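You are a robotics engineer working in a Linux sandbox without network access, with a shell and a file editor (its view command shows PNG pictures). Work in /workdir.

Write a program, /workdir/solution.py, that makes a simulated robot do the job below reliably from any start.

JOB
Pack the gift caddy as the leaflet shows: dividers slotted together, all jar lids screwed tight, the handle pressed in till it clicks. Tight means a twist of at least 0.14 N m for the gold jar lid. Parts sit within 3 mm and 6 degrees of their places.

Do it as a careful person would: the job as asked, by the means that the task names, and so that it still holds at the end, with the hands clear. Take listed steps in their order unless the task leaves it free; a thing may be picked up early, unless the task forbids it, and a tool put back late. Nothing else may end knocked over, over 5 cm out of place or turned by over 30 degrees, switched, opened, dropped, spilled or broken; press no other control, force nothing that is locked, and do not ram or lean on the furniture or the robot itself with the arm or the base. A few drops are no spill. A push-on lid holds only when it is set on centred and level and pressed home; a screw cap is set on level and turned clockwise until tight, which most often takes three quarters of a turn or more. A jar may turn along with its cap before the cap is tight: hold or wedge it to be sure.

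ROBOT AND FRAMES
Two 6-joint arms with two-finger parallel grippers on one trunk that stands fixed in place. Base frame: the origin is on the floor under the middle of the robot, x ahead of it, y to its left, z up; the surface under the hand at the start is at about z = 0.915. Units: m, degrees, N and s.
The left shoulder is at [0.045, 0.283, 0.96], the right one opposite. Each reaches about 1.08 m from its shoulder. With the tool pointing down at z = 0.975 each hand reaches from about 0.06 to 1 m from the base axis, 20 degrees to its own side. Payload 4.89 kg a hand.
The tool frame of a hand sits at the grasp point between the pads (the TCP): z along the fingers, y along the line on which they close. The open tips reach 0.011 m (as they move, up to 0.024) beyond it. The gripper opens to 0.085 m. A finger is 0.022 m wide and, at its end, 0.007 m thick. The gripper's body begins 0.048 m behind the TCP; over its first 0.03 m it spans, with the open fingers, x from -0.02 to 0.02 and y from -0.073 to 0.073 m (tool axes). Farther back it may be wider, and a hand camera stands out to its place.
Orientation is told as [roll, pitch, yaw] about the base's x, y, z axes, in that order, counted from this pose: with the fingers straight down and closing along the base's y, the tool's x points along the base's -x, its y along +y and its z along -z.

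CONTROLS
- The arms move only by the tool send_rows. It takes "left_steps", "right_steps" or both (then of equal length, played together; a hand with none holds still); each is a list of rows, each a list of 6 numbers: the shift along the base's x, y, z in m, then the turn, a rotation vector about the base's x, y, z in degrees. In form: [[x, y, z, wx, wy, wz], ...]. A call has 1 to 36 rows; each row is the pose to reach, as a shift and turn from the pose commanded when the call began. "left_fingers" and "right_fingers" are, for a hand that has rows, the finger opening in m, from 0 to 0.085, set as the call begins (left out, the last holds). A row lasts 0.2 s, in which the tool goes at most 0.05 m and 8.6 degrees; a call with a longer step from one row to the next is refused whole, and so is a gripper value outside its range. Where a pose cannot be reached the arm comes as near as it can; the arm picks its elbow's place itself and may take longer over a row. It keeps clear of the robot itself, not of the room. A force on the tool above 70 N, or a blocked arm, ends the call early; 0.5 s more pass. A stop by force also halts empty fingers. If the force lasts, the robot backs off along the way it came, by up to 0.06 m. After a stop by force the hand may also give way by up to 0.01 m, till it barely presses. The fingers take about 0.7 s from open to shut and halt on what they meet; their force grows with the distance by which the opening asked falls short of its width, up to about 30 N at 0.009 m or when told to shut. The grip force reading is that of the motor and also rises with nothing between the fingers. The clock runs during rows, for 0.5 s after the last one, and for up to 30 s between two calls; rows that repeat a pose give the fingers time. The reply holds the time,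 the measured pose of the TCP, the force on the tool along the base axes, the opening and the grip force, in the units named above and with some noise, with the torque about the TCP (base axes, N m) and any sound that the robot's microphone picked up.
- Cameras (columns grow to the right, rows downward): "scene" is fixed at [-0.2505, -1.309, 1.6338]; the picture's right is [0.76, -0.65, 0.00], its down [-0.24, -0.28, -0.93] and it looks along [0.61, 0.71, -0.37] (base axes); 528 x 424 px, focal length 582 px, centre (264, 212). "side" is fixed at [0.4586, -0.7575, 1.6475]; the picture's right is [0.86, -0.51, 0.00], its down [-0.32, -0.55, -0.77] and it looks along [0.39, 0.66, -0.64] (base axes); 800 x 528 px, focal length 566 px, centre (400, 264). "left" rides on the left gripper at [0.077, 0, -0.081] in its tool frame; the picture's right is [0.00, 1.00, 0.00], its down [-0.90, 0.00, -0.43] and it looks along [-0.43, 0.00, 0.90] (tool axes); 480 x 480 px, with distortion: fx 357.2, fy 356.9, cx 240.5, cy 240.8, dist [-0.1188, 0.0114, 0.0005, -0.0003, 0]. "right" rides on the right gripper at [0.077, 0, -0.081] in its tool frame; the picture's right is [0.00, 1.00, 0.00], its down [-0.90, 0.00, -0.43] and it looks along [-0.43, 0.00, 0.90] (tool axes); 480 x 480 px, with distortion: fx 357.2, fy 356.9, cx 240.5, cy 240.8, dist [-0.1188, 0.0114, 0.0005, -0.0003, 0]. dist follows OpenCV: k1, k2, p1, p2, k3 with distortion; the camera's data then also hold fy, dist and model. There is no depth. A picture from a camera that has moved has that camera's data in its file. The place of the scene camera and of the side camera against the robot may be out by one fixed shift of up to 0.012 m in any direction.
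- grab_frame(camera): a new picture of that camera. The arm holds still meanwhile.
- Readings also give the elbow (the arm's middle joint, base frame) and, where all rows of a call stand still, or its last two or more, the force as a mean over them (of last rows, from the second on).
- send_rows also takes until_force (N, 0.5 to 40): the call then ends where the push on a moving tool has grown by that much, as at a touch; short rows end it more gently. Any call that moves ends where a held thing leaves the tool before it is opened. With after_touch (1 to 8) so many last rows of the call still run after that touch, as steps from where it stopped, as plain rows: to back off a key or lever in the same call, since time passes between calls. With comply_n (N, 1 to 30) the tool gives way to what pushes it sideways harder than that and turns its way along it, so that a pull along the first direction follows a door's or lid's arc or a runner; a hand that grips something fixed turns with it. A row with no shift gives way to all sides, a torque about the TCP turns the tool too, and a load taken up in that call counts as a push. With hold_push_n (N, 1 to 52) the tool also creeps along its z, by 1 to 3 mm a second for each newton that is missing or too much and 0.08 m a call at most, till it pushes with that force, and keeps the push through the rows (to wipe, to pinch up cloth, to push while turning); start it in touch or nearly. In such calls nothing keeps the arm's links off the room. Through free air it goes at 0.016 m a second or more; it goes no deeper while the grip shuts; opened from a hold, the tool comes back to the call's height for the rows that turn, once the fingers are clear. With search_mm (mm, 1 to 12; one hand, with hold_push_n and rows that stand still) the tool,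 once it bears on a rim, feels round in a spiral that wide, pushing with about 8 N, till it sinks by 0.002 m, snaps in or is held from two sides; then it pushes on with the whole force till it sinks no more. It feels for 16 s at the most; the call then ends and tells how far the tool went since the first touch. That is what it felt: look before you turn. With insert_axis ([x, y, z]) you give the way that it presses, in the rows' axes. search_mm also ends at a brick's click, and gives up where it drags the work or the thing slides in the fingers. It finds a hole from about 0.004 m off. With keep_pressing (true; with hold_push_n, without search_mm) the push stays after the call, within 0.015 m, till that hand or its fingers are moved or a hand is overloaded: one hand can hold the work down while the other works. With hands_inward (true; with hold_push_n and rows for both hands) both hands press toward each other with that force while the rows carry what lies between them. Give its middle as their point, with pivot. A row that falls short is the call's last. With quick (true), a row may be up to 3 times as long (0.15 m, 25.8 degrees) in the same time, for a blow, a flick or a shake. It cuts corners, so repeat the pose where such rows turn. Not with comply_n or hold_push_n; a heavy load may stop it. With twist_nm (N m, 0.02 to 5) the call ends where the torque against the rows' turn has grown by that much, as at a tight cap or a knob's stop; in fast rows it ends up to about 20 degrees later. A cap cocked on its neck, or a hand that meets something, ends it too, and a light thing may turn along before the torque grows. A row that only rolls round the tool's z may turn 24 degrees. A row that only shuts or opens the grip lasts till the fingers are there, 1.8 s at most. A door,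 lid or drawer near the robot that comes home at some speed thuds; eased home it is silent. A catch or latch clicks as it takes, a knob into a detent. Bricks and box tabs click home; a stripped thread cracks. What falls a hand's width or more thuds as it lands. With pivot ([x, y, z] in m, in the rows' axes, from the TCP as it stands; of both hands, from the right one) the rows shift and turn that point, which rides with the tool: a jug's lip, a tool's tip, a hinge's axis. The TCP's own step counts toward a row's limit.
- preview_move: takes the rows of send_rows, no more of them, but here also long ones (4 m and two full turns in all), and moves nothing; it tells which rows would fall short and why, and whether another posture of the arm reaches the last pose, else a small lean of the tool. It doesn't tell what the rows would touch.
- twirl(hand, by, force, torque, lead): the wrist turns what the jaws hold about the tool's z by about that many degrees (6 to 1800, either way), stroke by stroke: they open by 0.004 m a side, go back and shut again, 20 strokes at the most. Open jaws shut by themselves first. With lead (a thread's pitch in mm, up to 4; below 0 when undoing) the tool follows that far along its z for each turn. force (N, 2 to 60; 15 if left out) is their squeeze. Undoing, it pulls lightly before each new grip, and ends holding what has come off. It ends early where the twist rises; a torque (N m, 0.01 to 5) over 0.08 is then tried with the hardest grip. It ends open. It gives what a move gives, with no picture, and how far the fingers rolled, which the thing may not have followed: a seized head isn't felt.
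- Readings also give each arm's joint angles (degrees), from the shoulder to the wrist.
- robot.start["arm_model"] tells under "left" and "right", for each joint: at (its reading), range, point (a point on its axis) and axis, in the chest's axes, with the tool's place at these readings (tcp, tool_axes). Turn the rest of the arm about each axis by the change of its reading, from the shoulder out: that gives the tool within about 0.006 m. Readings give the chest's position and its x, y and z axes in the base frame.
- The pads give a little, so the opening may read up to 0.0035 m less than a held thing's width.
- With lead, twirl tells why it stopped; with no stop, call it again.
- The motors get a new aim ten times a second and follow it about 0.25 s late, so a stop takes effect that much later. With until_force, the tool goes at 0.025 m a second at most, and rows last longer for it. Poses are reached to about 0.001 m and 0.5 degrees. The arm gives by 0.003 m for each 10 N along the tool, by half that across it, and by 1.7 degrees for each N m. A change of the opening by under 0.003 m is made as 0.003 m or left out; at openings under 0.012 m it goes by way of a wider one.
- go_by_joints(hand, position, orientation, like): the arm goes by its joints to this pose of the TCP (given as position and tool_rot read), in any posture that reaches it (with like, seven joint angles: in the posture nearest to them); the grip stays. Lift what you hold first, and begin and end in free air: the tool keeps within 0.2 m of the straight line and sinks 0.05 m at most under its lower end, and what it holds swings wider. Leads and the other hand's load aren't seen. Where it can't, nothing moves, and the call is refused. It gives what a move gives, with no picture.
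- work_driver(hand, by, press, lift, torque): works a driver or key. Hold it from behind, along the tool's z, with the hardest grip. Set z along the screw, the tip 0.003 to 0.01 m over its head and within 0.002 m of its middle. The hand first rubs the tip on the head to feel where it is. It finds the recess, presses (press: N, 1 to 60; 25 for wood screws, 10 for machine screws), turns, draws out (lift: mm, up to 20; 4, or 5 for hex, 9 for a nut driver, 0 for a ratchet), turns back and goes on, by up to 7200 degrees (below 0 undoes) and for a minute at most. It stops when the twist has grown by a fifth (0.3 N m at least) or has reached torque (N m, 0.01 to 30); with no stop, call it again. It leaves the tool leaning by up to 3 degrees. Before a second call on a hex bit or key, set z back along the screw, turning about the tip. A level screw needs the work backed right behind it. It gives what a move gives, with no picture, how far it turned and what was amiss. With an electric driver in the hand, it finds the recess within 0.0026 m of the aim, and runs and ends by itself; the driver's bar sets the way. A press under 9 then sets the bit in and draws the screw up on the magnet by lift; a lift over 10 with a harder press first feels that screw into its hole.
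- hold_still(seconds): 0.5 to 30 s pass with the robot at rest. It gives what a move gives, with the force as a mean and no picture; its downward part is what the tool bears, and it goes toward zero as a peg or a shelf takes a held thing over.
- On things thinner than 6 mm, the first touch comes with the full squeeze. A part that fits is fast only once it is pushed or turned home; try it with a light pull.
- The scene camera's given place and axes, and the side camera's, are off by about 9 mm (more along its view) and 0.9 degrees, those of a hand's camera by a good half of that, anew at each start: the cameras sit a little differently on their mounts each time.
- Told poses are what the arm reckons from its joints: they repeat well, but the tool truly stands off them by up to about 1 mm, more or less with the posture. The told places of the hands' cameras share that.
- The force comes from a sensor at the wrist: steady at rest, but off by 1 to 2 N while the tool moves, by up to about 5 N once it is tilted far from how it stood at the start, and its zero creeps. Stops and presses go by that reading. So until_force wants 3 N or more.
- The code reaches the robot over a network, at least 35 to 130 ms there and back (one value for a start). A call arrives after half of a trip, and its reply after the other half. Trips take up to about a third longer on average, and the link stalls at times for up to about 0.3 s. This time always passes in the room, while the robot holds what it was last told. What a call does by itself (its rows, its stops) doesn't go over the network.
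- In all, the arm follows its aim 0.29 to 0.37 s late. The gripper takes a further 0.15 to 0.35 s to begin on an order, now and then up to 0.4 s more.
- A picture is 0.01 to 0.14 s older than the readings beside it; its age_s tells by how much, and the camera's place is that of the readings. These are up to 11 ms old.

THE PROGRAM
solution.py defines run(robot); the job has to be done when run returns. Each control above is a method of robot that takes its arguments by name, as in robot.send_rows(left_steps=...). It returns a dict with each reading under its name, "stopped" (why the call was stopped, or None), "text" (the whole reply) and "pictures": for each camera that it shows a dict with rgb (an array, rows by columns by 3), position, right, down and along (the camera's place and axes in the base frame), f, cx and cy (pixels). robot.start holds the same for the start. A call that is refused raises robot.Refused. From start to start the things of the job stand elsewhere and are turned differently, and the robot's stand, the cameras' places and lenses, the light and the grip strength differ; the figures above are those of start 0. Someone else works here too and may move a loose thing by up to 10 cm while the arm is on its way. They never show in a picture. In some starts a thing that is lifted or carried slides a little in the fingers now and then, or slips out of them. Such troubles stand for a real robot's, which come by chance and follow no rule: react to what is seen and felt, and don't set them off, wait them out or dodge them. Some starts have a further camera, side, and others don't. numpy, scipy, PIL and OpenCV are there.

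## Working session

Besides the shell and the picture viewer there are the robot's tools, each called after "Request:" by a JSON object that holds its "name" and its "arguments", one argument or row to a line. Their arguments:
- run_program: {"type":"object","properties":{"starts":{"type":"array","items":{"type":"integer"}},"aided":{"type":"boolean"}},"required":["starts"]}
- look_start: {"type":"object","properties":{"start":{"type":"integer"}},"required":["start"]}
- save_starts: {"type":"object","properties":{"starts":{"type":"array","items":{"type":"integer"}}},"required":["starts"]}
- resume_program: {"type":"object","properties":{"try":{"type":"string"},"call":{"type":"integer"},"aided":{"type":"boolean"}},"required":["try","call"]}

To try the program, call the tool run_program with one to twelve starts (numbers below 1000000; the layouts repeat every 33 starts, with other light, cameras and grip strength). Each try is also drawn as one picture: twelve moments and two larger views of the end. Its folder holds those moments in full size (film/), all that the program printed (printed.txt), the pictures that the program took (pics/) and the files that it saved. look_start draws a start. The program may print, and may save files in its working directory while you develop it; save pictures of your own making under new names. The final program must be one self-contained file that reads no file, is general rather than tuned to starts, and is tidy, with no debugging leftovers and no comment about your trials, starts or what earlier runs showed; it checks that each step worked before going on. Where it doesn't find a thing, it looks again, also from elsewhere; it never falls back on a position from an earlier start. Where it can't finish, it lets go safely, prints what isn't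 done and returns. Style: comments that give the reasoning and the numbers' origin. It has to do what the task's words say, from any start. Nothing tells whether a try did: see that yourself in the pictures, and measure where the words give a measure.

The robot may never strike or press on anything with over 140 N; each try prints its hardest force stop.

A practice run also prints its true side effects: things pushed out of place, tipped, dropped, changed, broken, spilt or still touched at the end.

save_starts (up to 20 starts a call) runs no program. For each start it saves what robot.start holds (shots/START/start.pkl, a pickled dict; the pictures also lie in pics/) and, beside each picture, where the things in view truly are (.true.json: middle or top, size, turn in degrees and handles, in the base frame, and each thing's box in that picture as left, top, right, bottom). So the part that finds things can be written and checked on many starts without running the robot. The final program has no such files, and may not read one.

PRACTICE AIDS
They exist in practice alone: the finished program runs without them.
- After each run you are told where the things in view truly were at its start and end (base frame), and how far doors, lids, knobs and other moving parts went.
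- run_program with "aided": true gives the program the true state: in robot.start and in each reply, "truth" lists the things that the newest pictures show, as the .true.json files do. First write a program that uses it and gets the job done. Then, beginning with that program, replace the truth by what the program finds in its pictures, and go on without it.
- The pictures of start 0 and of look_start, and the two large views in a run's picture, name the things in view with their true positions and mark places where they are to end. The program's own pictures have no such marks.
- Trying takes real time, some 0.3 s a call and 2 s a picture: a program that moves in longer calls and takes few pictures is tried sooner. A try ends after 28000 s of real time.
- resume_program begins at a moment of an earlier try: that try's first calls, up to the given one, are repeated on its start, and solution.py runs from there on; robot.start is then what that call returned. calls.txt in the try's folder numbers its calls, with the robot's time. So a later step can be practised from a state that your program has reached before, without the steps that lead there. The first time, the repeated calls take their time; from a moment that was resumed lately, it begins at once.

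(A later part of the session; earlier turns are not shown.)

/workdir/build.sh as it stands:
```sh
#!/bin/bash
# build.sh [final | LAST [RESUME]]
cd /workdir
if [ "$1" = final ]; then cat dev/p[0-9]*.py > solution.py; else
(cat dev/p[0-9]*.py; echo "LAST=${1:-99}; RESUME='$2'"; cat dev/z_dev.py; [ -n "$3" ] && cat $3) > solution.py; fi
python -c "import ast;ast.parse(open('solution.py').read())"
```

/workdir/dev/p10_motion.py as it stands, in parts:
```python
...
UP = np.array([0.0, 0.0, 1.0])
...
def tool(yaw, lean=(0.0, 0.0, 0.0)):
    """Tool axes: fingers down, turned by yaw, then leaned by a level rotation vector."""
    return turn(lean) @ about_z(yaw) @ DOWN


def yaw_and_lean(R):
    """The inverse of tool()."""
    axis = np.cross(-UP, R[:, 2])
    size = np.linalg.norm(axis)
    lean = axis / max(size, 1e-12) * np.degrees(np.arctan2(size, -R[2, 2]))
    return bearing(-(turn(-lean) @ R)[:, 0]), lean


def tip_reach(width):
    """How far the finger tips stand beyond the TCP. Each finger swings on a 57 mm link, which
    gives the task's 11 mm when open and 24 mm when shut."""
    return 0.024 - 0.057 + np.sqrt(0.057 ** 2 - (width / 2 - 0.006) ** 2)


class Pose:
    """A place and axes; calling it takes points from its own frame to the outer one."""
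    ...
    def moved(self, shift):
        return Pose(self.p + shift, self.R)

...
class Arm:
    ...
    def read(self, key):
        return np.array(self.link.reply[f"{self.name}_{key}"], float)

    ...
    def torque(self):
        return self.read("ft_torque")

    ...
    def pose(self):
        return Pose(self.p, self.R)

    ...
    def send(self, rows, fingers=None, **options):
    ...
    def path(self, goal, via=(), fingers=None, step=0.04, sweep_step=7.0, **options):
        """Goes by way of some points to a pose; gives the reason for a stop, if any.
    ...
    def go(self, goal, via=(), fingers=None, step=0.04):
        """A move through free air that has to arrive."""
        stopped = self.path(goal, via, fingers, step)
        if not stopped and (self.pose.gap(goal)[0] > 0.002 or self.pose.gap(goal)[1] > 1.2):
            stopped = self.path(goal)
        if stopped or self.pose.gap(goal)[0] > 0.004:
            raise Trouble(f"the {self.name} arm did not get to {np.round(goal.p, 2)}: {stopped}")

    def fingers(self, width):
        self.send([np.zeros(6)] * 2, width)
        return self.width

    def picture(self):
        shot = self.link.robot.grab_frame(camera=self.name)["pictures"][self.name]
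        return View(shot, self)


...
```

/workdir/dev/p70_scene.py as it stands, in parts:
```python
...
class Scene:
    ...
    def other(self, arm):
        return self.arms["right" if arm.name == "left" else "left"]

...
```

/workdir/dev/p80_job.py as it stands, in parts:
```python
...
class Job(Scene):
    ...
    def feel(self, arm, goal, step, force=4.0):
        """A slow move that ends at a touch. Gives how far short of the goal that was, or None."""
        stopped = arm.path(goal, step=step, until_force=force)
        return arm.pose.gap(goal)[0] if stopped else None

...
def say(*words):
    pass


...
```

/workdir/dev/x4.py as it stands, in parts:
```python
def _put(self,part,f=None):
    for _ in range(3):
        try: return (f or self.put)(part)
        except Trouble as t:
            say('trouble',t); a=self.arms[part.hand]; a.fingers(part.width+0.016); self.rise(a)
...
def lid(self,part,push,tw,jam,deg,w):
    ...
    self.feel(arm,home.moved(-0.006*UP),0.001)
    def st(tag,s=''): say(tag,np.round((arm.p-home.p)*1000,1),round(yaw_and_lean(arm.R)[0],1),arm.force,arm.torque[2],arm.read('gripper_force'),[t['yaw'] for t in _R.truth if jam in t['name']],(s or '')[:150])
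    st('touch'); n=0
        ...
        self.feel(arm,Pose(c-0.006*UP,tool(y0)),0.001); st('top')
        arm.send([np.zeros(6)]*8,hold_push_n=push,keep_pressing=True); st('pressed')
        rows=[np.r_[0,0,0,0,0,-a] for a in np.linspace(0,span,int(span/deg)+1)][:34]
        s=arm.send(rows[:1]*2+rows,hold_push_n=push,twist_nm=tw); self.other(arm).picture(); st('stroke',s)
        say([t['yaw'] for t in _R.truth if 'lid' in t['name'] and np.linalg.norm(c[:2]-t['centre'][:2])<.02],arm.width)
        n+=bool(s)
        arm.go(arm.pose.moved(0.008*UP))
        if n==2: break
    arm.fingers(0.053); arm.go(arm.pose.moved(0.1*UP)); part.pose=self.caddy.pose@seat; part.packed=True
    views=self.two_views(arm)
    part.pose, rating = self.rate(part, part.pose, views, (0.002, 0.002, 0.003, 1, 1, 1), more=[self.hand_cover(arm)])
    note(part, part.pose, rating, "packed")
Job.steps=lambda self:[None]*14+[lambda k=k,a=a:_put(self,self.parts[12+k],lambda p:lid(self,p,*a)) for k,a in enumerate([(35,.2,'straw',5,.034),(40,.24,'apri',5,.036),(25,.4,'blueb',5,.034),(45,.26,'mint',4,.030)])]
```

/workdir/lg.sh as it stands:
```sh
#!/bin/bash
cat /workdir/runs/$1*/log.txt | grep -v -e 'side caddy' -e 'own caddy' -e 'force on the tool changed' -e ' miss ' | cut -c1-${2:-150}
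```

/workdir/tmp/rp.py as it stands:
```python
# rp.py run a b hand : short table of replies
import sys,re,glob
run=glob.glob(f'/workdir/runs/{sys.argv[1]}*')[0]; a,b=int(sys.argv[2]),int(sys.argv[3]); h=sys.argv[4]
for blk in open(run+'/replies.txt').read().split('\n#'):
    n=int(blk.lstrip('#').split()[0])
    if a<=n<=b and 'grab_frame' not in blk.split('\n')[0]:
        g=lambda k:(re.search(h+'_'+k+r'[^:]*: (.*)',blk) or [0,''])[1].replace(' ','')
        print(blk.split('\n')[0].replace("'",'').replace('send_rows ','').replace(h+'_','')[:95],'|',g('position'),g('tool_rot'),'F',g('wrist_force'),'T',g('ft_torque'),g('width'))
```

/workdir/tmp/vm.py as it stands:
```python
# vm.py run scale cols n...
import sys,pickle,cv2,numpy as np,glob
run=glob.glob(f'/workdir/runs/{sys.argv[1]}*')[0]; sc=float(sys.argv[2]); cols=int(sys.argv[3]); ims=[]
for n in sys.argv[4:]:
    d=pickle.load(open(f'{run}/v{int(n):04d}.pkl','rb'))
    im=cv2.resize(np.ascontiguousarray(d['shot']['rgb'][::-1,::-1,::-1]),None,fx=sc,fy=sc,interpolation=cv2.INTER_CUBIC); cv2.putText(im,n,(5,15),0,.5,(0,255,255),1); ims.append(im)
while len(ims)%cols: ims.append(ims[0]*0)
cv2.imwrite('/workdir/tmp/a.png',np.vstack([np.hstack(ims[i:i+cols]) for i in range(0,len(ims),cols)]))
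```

```bash
cd /workdir; ./lg.sh 014_start0 220 | tail -60; ls runs/014_start0 runs/014_start0/film
```

```text
#695 hover lid 3 r=0.05 [ 0.7764 -0.2795  0.9237] 0.0 t0.1 err [-2.6 -7.6  0.3] 87.0 tilt 0
#702  lid 3 r=0.85 [ 0.7788 -0.2727  0.924 ] -0.0 t0.1 err [-0.2 -0.7  0.6] 87.0 tilt 0
#702 plan lid 3 0.1500 right [-0.  0. -0.  0.] [40.  0.  0. -0.]
#705 hover lid 3 r=0.73 [ 0.7785 -0.2727  0.9241] -0.0 t0.1 err [-0.5 -0.7  0.7] 87.0 tilt 0
#709 grip lid 3 0.0464
#716 held lid 3 r=0.75 [ 0.5407 -0.0001  1.0031] 49.8 t2.4 err [ 0.5 -0.3 -0.3] 86.8 tilt 0
#719 held lid 3 r=0.68 [ 0.5404 -0.0006  1.0035] 50.3 t0.8 err [-0.6 -0.6 -0.9] 86.3 tilt 2
#722 touch [ 0.2 -0.3  3.2] 49.9000 [ 0.5 -1.1  0.5] 0.0300 29.5 [-143.0] 
#724 first [0.3 0.2 1.4] -30.1000 [1.4 0.6 8.9] 0.0600 30.1 [-155.0] 
#730 top [-0.9 -1.4 13.3] 80.0000 [ 1.  -0.8  0.7] 0.0400 0.1 [-155.0] 
#731 pressed [-1.6 -0.8 12.6] 80.1000 [-2.1 -3.4 27.4] 0.0300 8.0 [-155.0] 
#733 stroke [-1.4  1.9 11.2] -69.8000 [-0.3  6.9 24.5] 0.0700 3.3 [-155.0] 
#733 [94.0] 0.0320
#735   STOP stopped in row 2 (right hand): the held thing left the tool; the commanded pose is now the measured one
#735 trouble the right arm did not get to [0.54 0.   1.02]: stopped in row 2 (right hand): the held thing left the tool; the commanded pose is now the measured one
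#737 lid 3 -100:-1 -90:-0 -80:-1 -70:-1 -60:-0 -50:2 -40:5 -30:5 -20:3 -10:4 0:4 10:4 20:3 30:5 40:5 50:2 60:-0 70:-1 80:-1 90:-0 100:-1
#737 50 80
#737 plan lid 3 0.1500 right [30.  1. -0.  0.] [40.  0.  0. -0.]
#739 hover lid 3 r=0.22 [ 0.5387 -0.0021  1.0034] 50.3 t0.8 err [-2.3 -2.2 24. ] -43.7 tilt 0
#743 grip lid 3 0.0339
#751  lid 3 r=0.12 [0.6779 0.1263 0.9199] -0.0 t0.0 err [136.9   4.3 -60.5] 155.0 tilt 0
#765  lid 3 r=0.45 [ 0.9704 -0.0287  0.9202] 0.0 t0.0 err [429.4 -28.7 -59.2] -94.0 tilt 0
#765 plan lid 3 12.4700 right [ 10.   4. -24.   0.] [ 50.  19. -15.   0.]
#769 hover lid 3 r=0.09 [ 0.9703 -0.0291  0.9201] 0.0 t0.0 err [429.3 -29.1 -59.3] -94.0 tilt 0
#776  lid 3 r=0.19 [ 0.9596 -0.076   0.9189] -0.0 t0.0 err [418.6 -76.  -60.5] -94.0 tilt 0
#790  lid 3 r=0.40 [ 0.9708 -0.0288  0.9203] -0.0 t0.0 err [429.8 -28.8 -59.1] -94.0 tilt 0
#790 plan lid 3 13.8600 right [ 10.   4. -24.   0.] [ 50.  19. -15.   0.]
#794 hover lid 3 r=0.08 [ 0.9706 -0.0301  0.9203] -0.0 t0.0 err [429.6 -30.1 -59.1] -94.0 tilt 0
#801  lid 3 r=0.20 [0.9623 0.0626 0.9218] 0.0 t0.0 err [421.3   1.6 -57.6] -104.0 tilt 0
#815  lid 3 r=0.33 [ 0.9709 -0.0282  0.9206] -0.0 t0.0 err [429.9 -28.2 -58.8] -94.0 tilt 0
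#815 plan lid 3 14.7700 right [ 10.   4. -24.   0.] [ 50.  19. -15.   0.]
#819 hover lid 3 r=0.08 [ 0.9701 -0.0289  0.9205] -0.0 t0.0 err [429.1 -28.9 -58.9] -94.0 tilt 0
#826  lid 3 r=0.18 [0.9594 0.0594 0.9225] -0.0 t0.0 err [418.4  -1.6 -56.9] -104.0 tilt 0
#840  lid 3 r=0.37 [ 0.9705 -0.0282  0.9203] -0.0 t0.0 err [429.5 -28.2 -59.1] -94.0 tilt 0
#840 trouble the lid 3 could not be gripped
#841 ==== step 17 t 1547.0000 cpu 41
#841 lid 4 -100:1 -90:3 -80:3 -70:3 -60:3 -50:8 -40:11 -30:6 -20:3 -10:0 0:-4 10:-11 20:-12 30:-13 40:-13 50:-12 60:-12 70:-7 80:1 90:3 100:3
#841 -20 70
#841 plan lid 4 0.1800 right [-10.   0.  -0.   0.] [-30.   0.   0.  -0.]
#845 hover lid 4 r=0.47 [ 0.7569 -0.4477  0.9227] 0.0 t0.0 err [ 215.9 -447.7  -56.7] -94.0 tilt 0
#849 grip lid 4 0.0472
#856 held lid 4 r=0.18 [ 0.5401 -0.0608  1.0011] -9.8 t1.2 err [ -1.  -60.8  21.7] -103.8 tilt 0
#859 touch [ 0.1  0.3 12.4] -20.2000 [ 0.3 -0.3 -0.3] 0.0500 29.7 [-115.0] 
#861 first [ 0.6 -0.1  1.3] -89.9000 [ 1.4 -1.8  7.4] 0.0600 30.2 [-125.0] 
#867 top [-1.3  0.7 12.1] -24.9000 [ 0.3 -0.7  1.1] 0.0400 0.7 [-125.0] 
#868 pressed [-1.2  0.9 11.4] -25.0000 [-3.7 -2.2 49.8] 0.0200 11.3 [-125.0] 
#870 stroke [-0.7  2.7 10.7] -95.0000 [-1.   2.7 45. ] 0.0300 7.6 [-125.0] 
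#870 [] 0.0280
#872 trouble the right arm did not get to [ 0.54 -0.06  1.03]: None
#875 lid 4 -100:1 -90:3 -80:3 -70:3 -60:3 -50:8 -40:11 -30:6 -20:3 -10:0 0:-4 10:-11 20:-12 30:-13 40:-13 50:-12 60:-12 70:-7 80:1 90:3 100:3
#875 -20 70
#875 plan lid 4 0.3700 right [-20.  -0.  -1.   0.] [-30.   0.   0.  -0.]
#877 hover lid 4 r=0.14 [ 0.5403 -0.0605  1.001 ] -9.8 t1.2 err [ -0.8 -60.5  21.6] -103.8 tilt 0
#883  lid 4 none
#897  lid 4 r=0.20 [ 0.9694 -0.0846  0.919 ] 0.0 t0.0 err [428.4 -84.6 -60.4] -94.0 tilt 0
#897 trouble the lid 4 is not to be found
#898 lid 4 -100:1 -90:3 -80:3 -70:3 -60:3 -50:8 -40:11 -30:6 -20:3 -10:0 0:-4 10:-11 20:-12 30:-13 40:-13 50:-12 60:-12 70:-7 80:1 90:3 100:3
#898 -20 70
#912  lid 4 r=0.08 [0.5087 0.5974 0.9207] -0.0 t0.0 err [-32.3 475.4 -59.7] 155.0 tilt 0
#912 trouble the lid 4 is not to be found
runs/014_start0:
calls.txt
film
film.png
log.txt
pics
printed.txt
replies.txt
s14.pkl
s15.pkl
s16.pkl
s17.pkl
solution.py
v0324.pkl
v0334.pkl
v0335.pkl
v0340.pkl
v0349.pkl
v0356.pkl
v0358.pkl
v0360.pkl
v0362.pkl
v0365.pkl
v0367.pkl
v0369.pkl
v0372.pkl
v0374.pkl
v0376.pkl
v0380.pkl
v0383.pkl
v0385.pkl
v0387.pkl
v0390.pkl
v0392.pkl
v0394.pkl
v0397.pkl
v0399.pkl
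v0401.pkl
v0405.pkl
v0408.pkl
v0410.pkl
v0412.pkl
v0415.pkl
v0417.pkl
v0419.pkl
v0422.pkl
v0424.pkl
v0426.pkl
v0430.pkl
v0432.pkl
v0434.pkl
v0437.pkl
v0439.pkl
v0441.pkl
v0446.pkl
v0456.pkl
v0457.pkl
v0462.pkl
v0471.pkl
v0478.pkl
v0486.pkl
v0488.pkl
v0490.pkl
v0493.pkl
v0495.pkl
v0497.pkl
v0500.pkl
v0502.pkl
v0504.pkl
v0508.pkl
v0511.pkl
v0513.pkl
v0515.pkl
v0518.pkl
v0520.pkl
v0522.pkl
v0525.pkl
v0527.pkl
v0529.pkl
v0533.pkl
v0536.pkl
v0538.pkl
v0540.pkl
v0543.pkl
v0545.pkl
v0547.pkl
v0550.pkl
v0552.pkl
v0554.pkl
v0558.pkl
v0561.pkl
v0563.pkl
v0565.pkl
v0568.pkl
v0570.pkl
v0572.pkl
v0575.pkl
v0577.pkl
v0579.pkl
v0584.pkl
v0587.pkl
v0589.pkl
v0591.pkl
v0594.pkl
v0596.pkl
v0598.pkl
v0601.pkl
v0603.pkl
v0605.pkl
v0609.pkl
v0612.pkl
v0614.pkl
v0616.pkl
v0619.pkl
v0621.pkl
v0623.pkl
v0626.pkl
v0628.pkl
v0630.pkl
v0634.pkl
v0637.pkl
v0639.pkl
v0641.pkl
v0644.pkl
v0646.pkl
v0648.pkl
v0651.pkl
v0653.pkl
v0655.pkl
v0659.pkl
v0662.pkl
v0664.pkl
v0666.pkl
v0669.pkl
v0671.pkl
v0673.pkl
v0676.pkl
v0678.pkl
v0680.pkl
v0685.pkl
v0695.pkl
v0698.pkl
v0700.pkl
v0702.pkl
v0705.pkl
v0715.pkl
v0716.pkl
v0718.pkl
v0719.pkl
v0724.pkl
v0733.pkl
v0739.pkl
v0747.pkl
v0749.pkl
v0751.pkl
v0754.pkl
v0756.pkl
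v0758.pkl
v0761.pkl
v0763.pkl
v0765.pkl
v0769.pkl
v0772.pkl
v0774.pkl
v0776.pkl
v0779.pkl
v0781.pkl
v0783.pkl
v0786.pkl
v0788.pkl
v0790.pkl
v0794.pkl
v0797.pkl
v0799.pkl
v0801.pkl
v0804.pkl
v0806.pkl
v0808.pkl
v0811.pkl
v0813.pkl
v0815.pkl
v0819.pkl
v0822.pkl
v0824.pkl
v0826.pkl
v0829.pkl
v0831.pkl
v0833.pkl
v0836.pkl
v0838.pkl
v0840.pkl
v0845.pkl
v0855.pkl
v0856.pkl
v0861.pkl
v0870.pkl
v0877.pkl
v0879.pkl
v0881.pkl
v0883.pkl
v0886.pkl
v0888.pkl
v0890.pkl
v0893.pkl
v0895.pkl
v0897.pkl
v0901.pkl
v0903.pkl
v0905.pkl
v0908.pkl
v0910.pkl
v0912.pkl

runs/014_start0/film:
00_629s.png
01_702s.png
02_740s.png
03_823s.png
04_917s.png
05_1018s.png
06_1074s.png
07_1194s.png
08_1327s.png
09_1474s.png
10_1553s.png
11_1675s.png
```

```bash
cd /workdir; python tmp/rp.py 014 720 736 right | cut -c1-210; python tmp/rp.py 014 858 874 right | cut -c1-210; awk '/^#731 /,/^#736 /' runs/014_start0/replies.txt | grep -v -e '^left' -e chest -e elbow -e joint | cut -c1-260 | head -50
```

```text
720 {steps: 2} | [0.5414,0.0004,1.0291] [0.3,3.0,50.3] F [1.1,-0.6,0.2] T [0.07,0.17,0.02] 0.0464
721 {steps: 9, until_force: 4.0} | [0.5415,0.0004,1.0131] [0.3,3.3,49.9] F [1.1,-0.4,0.1] T [0.07,0.15,0.03] 0.0464
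722 {steps: 19, until_force: 4.0} | [0.5418,0.0004,1.0077] [0.3,3.3,49.9] F [0.5,-1.1,0.5] T [0.13,0.13,0.03] 0.0464
723 {steps: 9, hold_push_n: 10} | [0.5419,0.0009,1.0059] [0.1,3.1,-30.1] F [1.4,0.6,8.9] T [-0.03,0.2,0.06] 0.0464
725 {steps: 2, fingers: 0.053} | [0.542,0.0009,1.006] [0.0,3.1,-30.2] F [0.9,-0.4,0.1] T [0.07,0.14,0.04] 0.0531
726 {steps: 2} | [0.542,0.0009,1.0212] [0.1,3.1,-30.2] F [0.9,-0.3,0.1] T [0.04,0.14,0.02] 0.0531
727 {steps: 2} | [0.5418,0.0008,1.0263] [0.0,3.1,-30.2] F [1.0,-0.4,0.0] T [0.06,0.16,0.02] 0.0531
728 {steps: 2, fingers: 0.034} | [0.5418,0.0008,1.0264] [0.0,3.1,-30.2] F [0.9,-0.2,0.0] T [0.04,0.14,0.03] 0.0344
729 {steps: 21} | [0.5399,-0.0003,1.0237] [0.2,0.3,80.1] F [1.1,-0.8,-0.1] T [0.12,0.16,0.02] 0.0344
730 {steps: 16, until_force: 4.0} | [0.5407,-0.0007,1.0178] [0.0,-0.1,80.0] F [1.0,-0.8,0.7] T [0.1,0.14,0.04] 0.0344
731 {steps: 8, hold_push_n: 25, keep_pressing: True} | [0.54,-0.0001,1.0171] [-0.4,-0.2,80.1] F [-2.1,-3.4,27.4] T [-0.02,0.4,0.03] 0.0336
732 {steps: 33, hold_push_n: 25, twist_nm: 0.4} | [0.5402,0.0026,1.0157] [1.1,0.4,-69.8] F [-0.3,6.9,24.5] T [0.25,0.0,0.07] 0.032
734 {steps: 2} | [0.54,0.001,1.0164] [0.6,0.3,-69.9] F [1.7,4.2,9.8] T [0.22,0.02,0.06] 0.0307
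735 {steps: 2} | [0.5406,0.0012,1.0194] [0.4,0.2,-69.9] F [1.0,-0.9,0.3] T [0.12,0.14,0.03] 0.0301
736 {steps: 2, fingers: 0.062} | [0.5402,0.0011,1.0192] [0.4,0.2,-69.9] F [0.9,-1.0,-0.1] T [0.14,0.13,0.02] 0.0621
858 {steps: 9, until_force: 4.0} | [0.542,-0.0622,1.0208] [0.0,1.5,-20.3] F [0.9,-1.0,0.1] T [0.16,0.14,0.03] 0.0472
859 {steps: 27, until_force: 4.0} | [0.5422,-0.0622,1.0191] [-0.1,1.6,-20.2] F [0.3,-0.3,-0.3] T [0.03,0.06,0.05] 0.0472
860 {steps: 9, hold_push_n: 10} | [0.5427,-0.0626,1.008] [-0.2,2.0,-89.9] F [1.4,-1.8,7.4] T [0.08,0.22,0.06] 0.0464
862 {steps: 2, fingers: 0.053} | [0.5429,-0.0626,1.008] [-0.2,1.9,-90.0] F [0.5,-0.4,-0.3] T [0.06,0.07,0.04] 0.0528
863 {steps: 2} | [0.5419,-0.0621,1.0248] [-0.2,1.9,-90.0] F [1.4,-0.7,-0.6] T [0.1,0.21,0.03] 0.0531
864 {steps: 2} | [0.5427,-0.0627,1.0276] [-0.2,1.9,-90.0] F [1.0,-0.9,-0.3] T [0.13,0.16,0.01] 0.0531
865 {steps: 2, fingers: 0.03} | [0.5427,-0.0627,1.0276] [-0.2,1.9,-90.0] F [1.1,-1.1,-0.3] T [0.17,0.19,0.02] 0.0301
866 {steps: 13} | [0.5403,-0.0619,1.0244] [0.2,-0.2,-24.9] F [0.5,-0.1,-0.2] T [0.03,0.07,0.02] 0.0301
867 {steps: 17, until_force: 4.0} | [0.5408,-0.0618,1.0188] [0.1,-0.2,-24.9] F [0.3,-0.7,1.1] T [0.06,0.06,0.04] 0.0301
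868 {steps: 8, hold_push_n: 45, keep_pressing: True} | [0.5409,-0.0616,1.0181] [0.4,-0.8,-25.0] F [-3.7,-2.2,49.8] T [-0.08,0.43,0.02] 0.0296
869 {steps: 20, hold_push_n: 45, twist_nm: 0.26} | [0.5414,-0.0598,1.0174] [1.1,0.6,-95.0] F [-1.0,2.7,45.0] T [-0.01,-0.01,0.03] 0.028
871 {steps: 2} | [0.5414,-0.0601,1.0176] [0.8,0.5,-94.8] F [1.7,2.4,28.1] T [0.22,-0.06,0.05] 0.0285
872 {steps: 2} | [0.5413,-0.0602,1.0178] [0.9,0.4,-95.3] F [2.2,2.3,12.5] T [0.16,0.01,0.07] 0.0272
873 {steps: 2, fingers: 0.062} | [0.5412,-0.0601,1.0187] [0.9,0.4,-95.3] F [0.9,-0.9,-0.4] T [0.13,0.15,0.03] 0.0624
874 {steps: 4} | [0.54,-0.0616,1.0829] [0.2,0.3,-95.3] F [0.7,-0.4,0.1] T [0.05,0.1,0.04] 0.0624
#731 send_rows {'right_steps': 8, 'hold_push_n': 25, 'keep_pressing': True}
t: 1352.7
right_position: [0.54, -0.0001, 1.0171]
right_tool_rot: [-0.4, -0.2, 80.1]
right_wrist_force: [-2.1, -3.4, 27.4]
right_mean force: [-0.86, -1.74, 22.03]
right_still pressing with: 25
right_ft_torque: [-0.02, 0.4, 0.03]
right_width: 0.0336
right_gripper_force: 8.0
#732 send_rows {'right_steps': 33, 'hold_push_n': 25, 'twist_nm': 0.4}
t: 1360.0
right_position: [0.5402, 0.0026, 1.0157]
right_tool_rot: [1.1, 0.4, -69.8]
right_wrist_force: [-0.3, 6.9, 24.5]
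right_ft_torque: [0.25, 0.0, 0.07]
right_width: 0.032
right_gripper_force: 3.3
#733 grab_frame {'camera': 'left'}
taken
#734 send_rows {'right_steps': 2}
t: 1361.2
right_position: [0.54, 0.001, 1.0164]
right_tool_rot: [0.6, 0.3, -69.9]
right_wrist_force: [1.7, 4.2, 9.8]
right_ft_torque: [0.22, 0.02, 0.06]
right_width: 0.0307
right_gripper_force: 0.3
#735 send_rows {'right_steps': 2}
t: 1362.1
right_position: [0.5406, 0.0012, 1.0194]
right_tool_rot: [0.4, 0.2, -69.9]
right_wrist_force: [1.0, -0.9, 0.3]
right_ft_torque: [0.12, 0.14, 0.03]
right_width: 0.0301
right_gripper_force: 0.0
stopped in row 2 (right hand): the held thing left the tool; the commanded pose is now the measured one
#736 send_rows {'right_steps': 2, 'right_fingers': 0.062}
```

```bash
cd /workdir; python - <<'E'
s=open('dev/x4.py').read()
a=s.index("    def st(tag,s=''):"); b=s.index("    arm.fingers(0.053); arm.go(arm.pose.moved(0.1*UP))")
new='''    cen=self.caddy.pose(part.seat.p)
    def tr(k): 
        t=[t for t in _R.truth if k in t['name'] and np.linalg.norm(cen[:2]-t['centre'][:2])<.02]
        return f"{k} {np.round((t[0]['centre']-cen)*1000)} y{t[0]['yaw']} t{t[0]['tilt']}" if t else ''
    def st(tag,s=''): say(tag,np.round((arm.p-home.p)*1000,1),round(yaw_and_lean(arm.R)[0],1),arm.force,arm.torque[2],arm.width,tr(jam),tr('lid'),(s or '')[:110])
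    st('touch'); n=0
    rows=[np.r_[0,0,0,0,0,-a] for a in np.linspace(0,30,6)]
    s=arm.send(rows[:1]*3+rows,hold_push_n=10); self.other(arm).picture(); st('first',s)
    arm.fingers(0.053); arm.go(arm.pose.moved(0.02*UP)); arm.fingers(w)
    c=cen+(0.016+tip_reach(w))*UP
    y0,span={'straw':(95,80),'mint':(-25,70)}.get(jam,(45,90))
    for k in range(8):
        arm.go(Pose(c+0.006*UP,tool(y0)),fingers=w)
        self.feel(arm,Pose(c-0.006*UP,tool(y0)),0.001); st('top')
        rows=[np.r_[0,0,0,0,0,-a] for a in np.linspace(0,span,int(span/deg)+1)][:30]
        s=arm.send(rows[:1]*6+rows,hold_push_n=push,twist_nm=tw); self.other(arm).picture(); st('stroke',s)
        n+=bool(s)
        for _ in range(3):
            if not arm.path(Pose(c+0.012*UP,arm.R),step=0.004): break
        arm.aim=arm.pose
        if n==3: break
'''
s=s[:a]+new+s[b:]
s=s.replace("[(35,.2,'straw',5,.034),(40,.24,'apri',5,.036),(25,.4,'blueb',5,.034),(45,.26,'mint',4,.030)]","[(35,.2,'straw',4,.030),(40,.24,'apri',4,.030),(30,.4,'blueb',4,.030),(45,.26,'mint',4,.024)]")
s=s.replace("for _ in range(3):\n        try","for _ in range(2):\n        try")
open('dev/x5.py','w').write(s)
E
./build.sh 99 /workdir/runs/012_start0/s14.pkl dev/x5.py; tail -5 dev/x5.py
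```

```text
    arm.fingers(0.053); arm.go(arm.pose.moved(0.1*UP)); part.pose=self.caddy.pose@seat; part.packed=True
    views=self.two_views(arm)
    part.pose, rating = self.rate(part, part.pose, views, (0.002, 0.002, 0.003, 1, 1, 1), more=[self.hand_cover(arm)])
    note(part, part.pose, rating, "packed")
Job.steps=lambda self:[None]*14+[lambda k=k,a=a:_put(self,self.parts[12+k],lambda p:lid(self,p,*a)) for k,a in enumerate([(35,.2,'straw',4,.030),(40,.24,'apri',4,.030),(30,.4,'blueb',4,.030),(45,.26,'mint',4,.024)])]
```

Request:
{"name": "resume_program", "arguments": {
  "try": "runs/012_start0",
  "call": 320,
  "aided": true
}}

```text
start 0: the program ran to its end; ended at 1334 s after 394 calls; force stops 0; side effects: none; picture: runs/015_start0/film.png
truly, at the start (base frame, m): pine gift caddy middle [0.733, 0.084, 0.983], turned -172.0 degrees; long card divider middle [0.884, 0.473, 0.945], turned -81.0 degrees; short card divider middle [0.814, 0.533, 0.945], turned -81.0 degrees; short card divider middle [0.76, 0.524, 0.945], turned -81.0 degrees; short card divider middle [0.705, 0.515, 0.945], turned -81.0 degrees; strawberry jam jar middle [0.853, -0.345, 0.957], turned -85.0 degrees; apricot jam jar middle [0.841, -0.206, 0.957], turned -85.0 degrees; blueberry jam jar middle [0.85, -0.443, 0.957], turned 177.0 degrees; mint jelly jar middle [0.847, -0.276, 0.957], turned -85.0 degrees; maple syrup bottle middle [0.92, -0.234, 0.97], turned -85.0 degrees; blue tea tin middle [0.766, 0.378, 0.962], turned -81.0 degrees; teal cocoa tin middle [0.841, 0.39, 0.962], turned -81.0 degrees; honey bottle middle [0.917, -0.4, 0.97], turned 97.0 degrees; gold jar lid middle [0.769, -0.212, 0.93], turned -85.0 degrees; gold jar lid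 middle [0.775, -0.282, 0.93], turned -85.0 degrees; gold jar lid middle [0.781, -0.352, 0.93], turned -85.0 degrees
truly, at the end (base frame, m): pine gift caddy middle [0.57, 0.03, 0.983], turned -90.0 degrees; long card divider middle [0.57, 0.03, 0.944], turned 90.0 degrees; short card divider middle [0.57, 0.03, 0.944], turned -180.0 degrees; short card divider middle [0.57, -0.03, 0.944], turned -180.0 degrees; short card divider middle [0.57, 0.09, 0.944], turned 180.0 degrees; strawberry jam jar middle [0.538, 0.122, 0.956], turned -41.0 degrees; apricot jam jar middle [0.538, 0.062, 0.956], turned -59.0 degrees; blueberry jam jar middle [0.54, -0.002, 0.956], turned -136.0 degrees; mint jelly jar middle [0.545, -0.061, 0.956], turned -133.0 degrees; maple syrup bottle middle [0.601, 0.122, 0.969], turned -5.0 degrees; blue tea tin middle [0.6, 0.059, 0.961], turned -180.0 degrees; teal cocoa tin middle [0.601, 0.0, 0.961], turned -90.0 degrees; honey bottle middle [0.6, -0.06, 0.969], turned 158.0 degrees; gold jar lid middle [0.538, 0.122, 0.988], turned -78.0 degrees; gold jar lid middle [0.54, -0.002, 0.986], turned 137.0 degrees; gold jar lid middle [0.538, 0.062, 0.988], turned -61.0 degrees
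```

```bash
cd /workdir; ./lg.sh 015 230 | grep -v -e ' top ' -e '^#[0-9]* lid . -100' | head -90
```

```text
#320 ==== step 14 t 629.3000 cpu 0
#320 60 40
#320 plan lid 1 0.1800 right [10.  0.  0. -0.] [50.  0.  0. -0.]
#324 hover lid 1 r=0.73 [ 0.7692 -0.2122  0.9249] -0.0 t0.0 err [ 0.2 -0.2  1.5] 85.0 tilt 0
#328 grip lid 1 0.0461
#335 held lid 1 r=0.58 [0.5393 0.1199 1.003 ] 49.8 t0.8 err [ 0.3 -0.1 -0.4] 84.8 tilt 0
#338 touch [-0.1 -0.2  2.1] 60.2000 [ 0.8 -0.5  1.2] 0.0400 0.0461 straw [ -1.  -0. -23.] y-44.0 t1 lid [ 0.  1. 10.] y-35.0 t1 
#340 first [-0.2  0.3  1.6] 30.1000 [-2.3 -0.1  8.1] 0.0500 0.0461 straw [ -1.   1. -23.] y-48.0 t1 lid [0. 1. 9.] y-65.0 t1 
#348 stroke [ 0.   0.8 11. ] 15.1000 [-4.2 -2.7 33.6] 0.0500 0.0288 straw [  0.   2. -23.] y-49.0 t0 lid [0. 2. 8.] y-145.0 t0 
#350   STOP stopped in row 13 (right hand): the held thing left the tool; the commanded pose is now the measured one
#350 trouble the right arm did not get to [0.54 0.12 1.02]: stopped in row 13 (right hand): the held thing left the tool; the commanded pose is now the measured one
#352 60 40
#352 plan lid 1 0.1800 right [40.  1. -0.  0.] [50.  0.  0. -0.]
#354 hover lid 1 r=0.19 [0.5369 0.119  1.0029] 49.8 t0.8 err [-1.2 -3.1 21.5] 127.8 tilt 0
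#360  lid 1 r=0.08 [0.5329 0.261  0.9194] 0.0 t0.0 err [ -5.1 139.  -62. ] 78.0 tilt 0
#374  lid 1 r=0.29 [ 0.9709 -0.0284  0.9205] 0.0 t0.0 err [195.9 253.6  -2.9] 85.0 tilt 0
#374 trouble the lid 1 is not to be found
#375 ==== step 15 t 729.9000 cpu 6
#375 40 80
#375 plan lid 2 0.4000 right [-20.   0.   0.  -0.] [40.  0.  0. -0.]
#379 hover lid 2 r=0.65 [ 0.7817 -0.3524  0.9234] -0.0 t0.1 err [ 0.7 -0.4  0. ] 85.0 tilt 0
#383 grip lid 2 0.0461
#390 held lid 2 r=0.63 [0.5409 0.0608 1.0018] 60.1 t1.8 err [ 1.1  1.  -1.6] 89.1 tilt 1
#393 touch [0.3 0.1 7.5] 40.1000 [ 0.  -0.5  1.7] 0.0000 0.0461 apri [ -0.   1. -23.] y-67.0 t0 lid [-1. -0. 16.] y-29.0 t1 
#395 first [1.2 0.7 0.5] 10.0000 [1.7 0.8 8.9] 0.0300 0.0461 apri [ -0.  -0. -23.] y-70.0 t0 lid [-0. -0.  9.] y-59.0 t1 
#403 stroke [ 3.1  2.3 10.8] -45.0000 [-1.6 -4.6 40.9] 0.0600 0.0285 apri [  1.   1. -23.] y-71.0 t0 lid [1. 1. 8.] y-149.0 t0 
#406   STOP stopped in row 2 (right hand): the held thing left the tool; the commanded pose is now the measured one
#406 trouble the right arm did not get to [0.54 0.06 1.02]: stopped in row 2 (right hand): the held thing left the tool; the commanded pose is now the measured one
#408 40 80
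#408 plan lid 2 0.3800 right [30. -1.  1.  0.] [40.  0.  0. -0.]
#410 hover lid 2 r=0.15 [0.5374 0.0597 1.0017] 60.1 t1.8 err [-0.4 -0.2 20.3] 120.1 tilt 0
#416  lid 2 r=0.07 [0.6633 0.2172 0.9195] -0.0 t0.0 err [125.3  95.2 -61.9] 78.0 tilt 0
#430  lid 2 r=0.35 [ 0.9712 -0.0287  0.9208] -0.0 t0.0 err [196.2 253.3  -2.6] 85.0 tilt 0
#430 plan lid 2 16.0600 right [ 10.   4. -24.   0.] [ 50.  19. -15.   0.]
#434 hover lid 2 r=0.08 [ 0.9703 -0.0294  0.9207] 0.0 t0.0 err [195.3 252.6  -2.7] 85.0 tilt 0
#441  lid 2 r=0.20 [ 0.9605 -0.0764  0.9183] 0.0 t0.0 err [185.5 205.6  -5.1] 85.0 tilt 0
#455  lid 2 r=0.40 [ 0.9711 -0.0285  0.9206] 0.0 t0.0 err [196.1 253.5  -2.8] 85.0 tilt 0
#455 plan lid 2 15.5800 right [ 10.   4. -24.   0.] [ 50.  19. -15.   0.]
#459 hover lid 2 r=0.07 [ 0.9706 -0.0284  0.9206] 0.0 t0.0 err [195.6 253.6  -2.8] 85.0 tilt 0
#466  lid 2 r=0.18 [ 0.9596 -0.0796  0.921 ] -0.0 t0.0 err [184.6 202.3  -2.4] 85.0 tilt 0
#480  lid 2 r=0.34 [ 0.971  -0.0287  0.9206] -0.0 t0.0 err [196.  253.3  -2.8] 85.0 tilt 0
#480 plan lid 2 14.9500 right [ 10.   4. -24.   0.] [ 50.  19. -15.   0.]
#484 hover lid 2 r=0.10 [ 0.9702 -0.0298  0.9205] -0.0 t0.0 err [195.2 252.2  -2.9] 85.0 tilt 0
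#491  lid 2 r=0.18 [ 0.9602 -0.0763  0.9186] 0.0 t0.0 err [185.3 205.7  -4.8] 85.0 tilt 0
#505  lid 2 r=0.07 [0.6495 0.529  0.9186] 0.0 t0.0 err [111.5 407.  -62.8] 78.0 tilt 0
#505 trouble the lid 2 is not to be found
#506 ==== step 16 t 961.1000 cpu 17
#506 50 80
#506 plan lid 3 0.1500 right [ 0.  0.  0. -0.] [40.  0.  0. -0.]
#510 hover lid 3 r=0.75 [ 0.7756 -0.2822  0.9237] 0.0 t0.1 err [ 0.7 -0.2  0.3] 85.0 tilt 0
#514 grip lid 3 0.0461
#521 held lid 3 r=0.66 [0.5406 0.0007 1.0036] 50.1 t2.2 err [ 0.8 -0.1  0.2] 85.1 tilt 0
#524 held lid 3 r=0.59 [ 0.5406 -0.0011  1.0039] 49.6 t0.3 err [ 0.6 -0.2 -0.5] 85.6 tilt 2
#527 touch [0.3 0.2 2.3] 50.1000 [ 0.4 -0.5  1.4] 0.0200 0.0461 blueb [ -0.   1. -23.] y-143.0 t1 lid [-0. -0. 10.] y-35.0 t1 
#529 first [0.4 1.5 1.3] 20.0000 [-0.6  1.3 10.6] 0.0600 0.0461 blueb [  1.   1. -23.] y-144.0 t0 lid [1. 1. 9.] y-65.0 t0 
#537 stroke [ 1.3  3.  12.3] -45.1000 [ 0.2  0.8 29. ] 0.0500 0.0285 blueb [  2.   2. -23.] y-145.0 t0 lid [2. 2. 8.] y-155.0 t0 
#538   STOP stopped in row 6 (right hand): the held thing left the tool; the commanded pose is now the measured one
#543 stroke [ 1.   1.4 10.9] -44.5000 [-0.7 -1.1 29.8] 0.0600 0.0288 blueb [  2.   1. -23.] y-146.0 t0 lid [2. 1. 7.] y116.0 t0 
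#545   STOP stopped in row 7 (right hand): the held thing left the tool; the commanded pose is now the measured one
#545 trouble the right arm did not get to [ 0.54 -0.    1.02]: stopped in row 7 (right hand): the held thing left the tool; the commanded pose is now the measured one
#547 50 80
#547 plan lid 3 0.1500 right [30.  0. -0.  0.] [40.  0.  0. -0.]
#549 hover lid 3 r=0.20 [ 0.5377 -0.0031  1.0039] 49.6 t0.3 err [-2.3 -1.1 24.5] -87.4 tilt 0
#553 grip lid 3 0.0344
#561  lid 3 r=0.05 [ 0.4574 -0.0905  0.9184] -0.0 t0.0 err [-82.6 -88.5 -61. ] -137.0 tilt 0
#575  lid 3 r=0.35 [ 0.9706 -0.0286  0.9204] -0.0 t0.0 err [430.6 -26.6 -59. ] -137.0 tilt 0
#575 plan lid 3 13.5200 right [ 10.   4. -24.   0.] [ 50.  19. -15.   0.]
#579 hover lid 3 r=0.07 [ 0.9701 -0.0293  0.9204] 0.0 t0.0 err [430.1 -27.3 -59. ] -137.0 tilt 0
#586  lid 3 r=0.18 [ 0.9598 -0.0762  0.919 ] 0.0 t0.0 err [419.8 -74.2 -60.4] -137.0 tilt 0
#600  lid 3 r=0.38 [ 0.9709 -0.0285  0.9207] -0.0 t0.0 err [430.9 -26.5 -58.7] -137.0 tilt 0
#600 plan lid 3 14.9000 right [ 10.   4. -24.   0.] [ 50.  19. -15.   0.]
#604 hover lid 3 r=0.08 [ 0.9701 -0.0292  0.9206] 0.0 t0.0 err [430.1 -27.2 -58.8] -137.0 tilt 0
#611  lid 3 r=0.20 [ 0.9595 -0.0798  0.9208] 0.0 t0.0 err [419.5 -77.8 -58.6] -137.0 tilt 0
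#625  lid 3 r=0.31 [ 0.9708 -0.0284  0.9207] -0.0 t0.0 err [430.8 -26.4 -58.7] -137.0 tilt 0
#625 plan lid 3 14.5500 right [ 10.   4. -24.   0.] [ 50.  19. -15.   0.]
#629 hover lid 3 r=0.08 [ 0.9702 -0.0295  0.9206] -0.0 t0.0 err [430.2 -27.5 -58.8] -137.0 tilt 0
#636  lid 3 r=0.20 [0.9617 0.0623 0.9229] 0.0 t0.0 err [424.7   0.3 -58.5] 61.0 tilt 0
#650  lid 3 r=0.43 [ 0.9708 -0.0282  0.9203] 0.0 t0.0 err [430.8 -26.2 -59.1] -137.0 tilt 0
#650 trouble the lid 3 could not be gripped
#651 ==== step 17 t 1221.1000 cpu 27
#651 -20 70
#651 plan lid 4 0.1800 right [-10.   0.  -0.   0.] [-30.   0.   0.  -0.]
#655 hover lid 4 r=0.47 [ 0.7569 -0.4476  0.9227] 0.0 t0.0 err [ 216.9 -445.6  -56.7] -137.0 tilt 0
#659 grip lid 4 0.0472
#666 held lid 4 r=0.18 [ 0.5393 -0.0604  1.0015] -10.4 t1.0 err [ -0.8 -58.4  22.1] -147.4 tilt 0
#669 touch [-0.3 -0.  14. ] -20.0000 [ 0.3 -0.8  1.1] 0.0300 0.0472 mint [ -0.   1. -23.] y-115.0 t0  
#671 first [0.1 0.7 4.3] -49.9000 [2.  0.9 8.5] 0.0500 0.0472 mint [  4.   3. -23.] y-134.0 t0  
#680 stroke [-1.   4.3 11.4] -94.9000 [-2.   6.7 49. ] 0.0300 0.0232 mint [  6.   2. -23.] y-135.0 t0  
#683   STOP stopped in row 2 (right hand): the held thing left the tool; the commanded pose is now the measured one
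#683 trouble the right arm did not get to [ 0.54 -0.06  1.02]: stopped in row 2 (right hand): the held thing left the tool; the commanded pose is now the measured one
```

View /workdir/start0/pics/000_side.png

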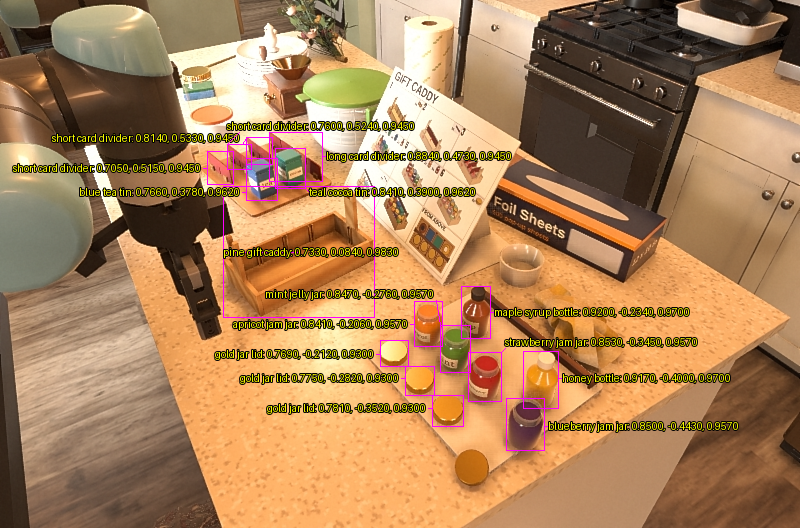

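```bash
cd /workdir; ls runs/012_start0/v00[0-4]*.pkl | tr '\n' ' '; python tmp/vm.py 012 0.9 3 $(ls runs/012_start0/v00[0-4]*.pkl | sed 's/.*v0*//;s/.pkl//' | sed -n '6,8p;14,16p' | tr '\n' ' ') && echo ok
```

```text
ls: cannot access 'runs/012_start0/v00[0-4]*.pkl': No such file or directory
ls: cannot access 'runs/012_start0/v00[0-4]*.pkl': No such file or directory
Traceback (most recent call last):
  File "/workdir/tmp/vm.py", line 8, in <module>
    cv2.imwrite('/workdir/tmp/a.png',np.vstack([np.hstack(ims[i:i+cols]) for i in range(0,len(ims),cols)]))
                                     ~~~~~~~~~^^^^^^^^^^^^^^^^^^^^^^^^^^^^^^^^^^^^^^^^^^^^^^^^^^^^^^^^^^^^
ValueError: need at least one array to concatenate
```

```bash
cd /workdir; for r in 008 009 010 011; do echo $r $(ls runs/${r}_start0/v00[0-5]*.pkl 2>/dev/null| sed 's/.*v0*//;s/.pkl//' | tr '\n' ' '); done; L=$(ls runs/008_start0/v00[0-5]*.pkl | sed 's/.*v0*//;s/.pkl//' | sed -n '6,8p;14,16p' | tr '\n' ' '); python tmp/vm.py 008 0.9 3 $L && echo ok
```

```text
008 2 4 6 8 10 12 14 16 18 20 22 24 26 28 30 32 35 46 48
009
010 2 4 6 8 10 12 14 16 18 20 22 24 26 28 30 32 35 46 49 51 53 56 58
011
ok
```

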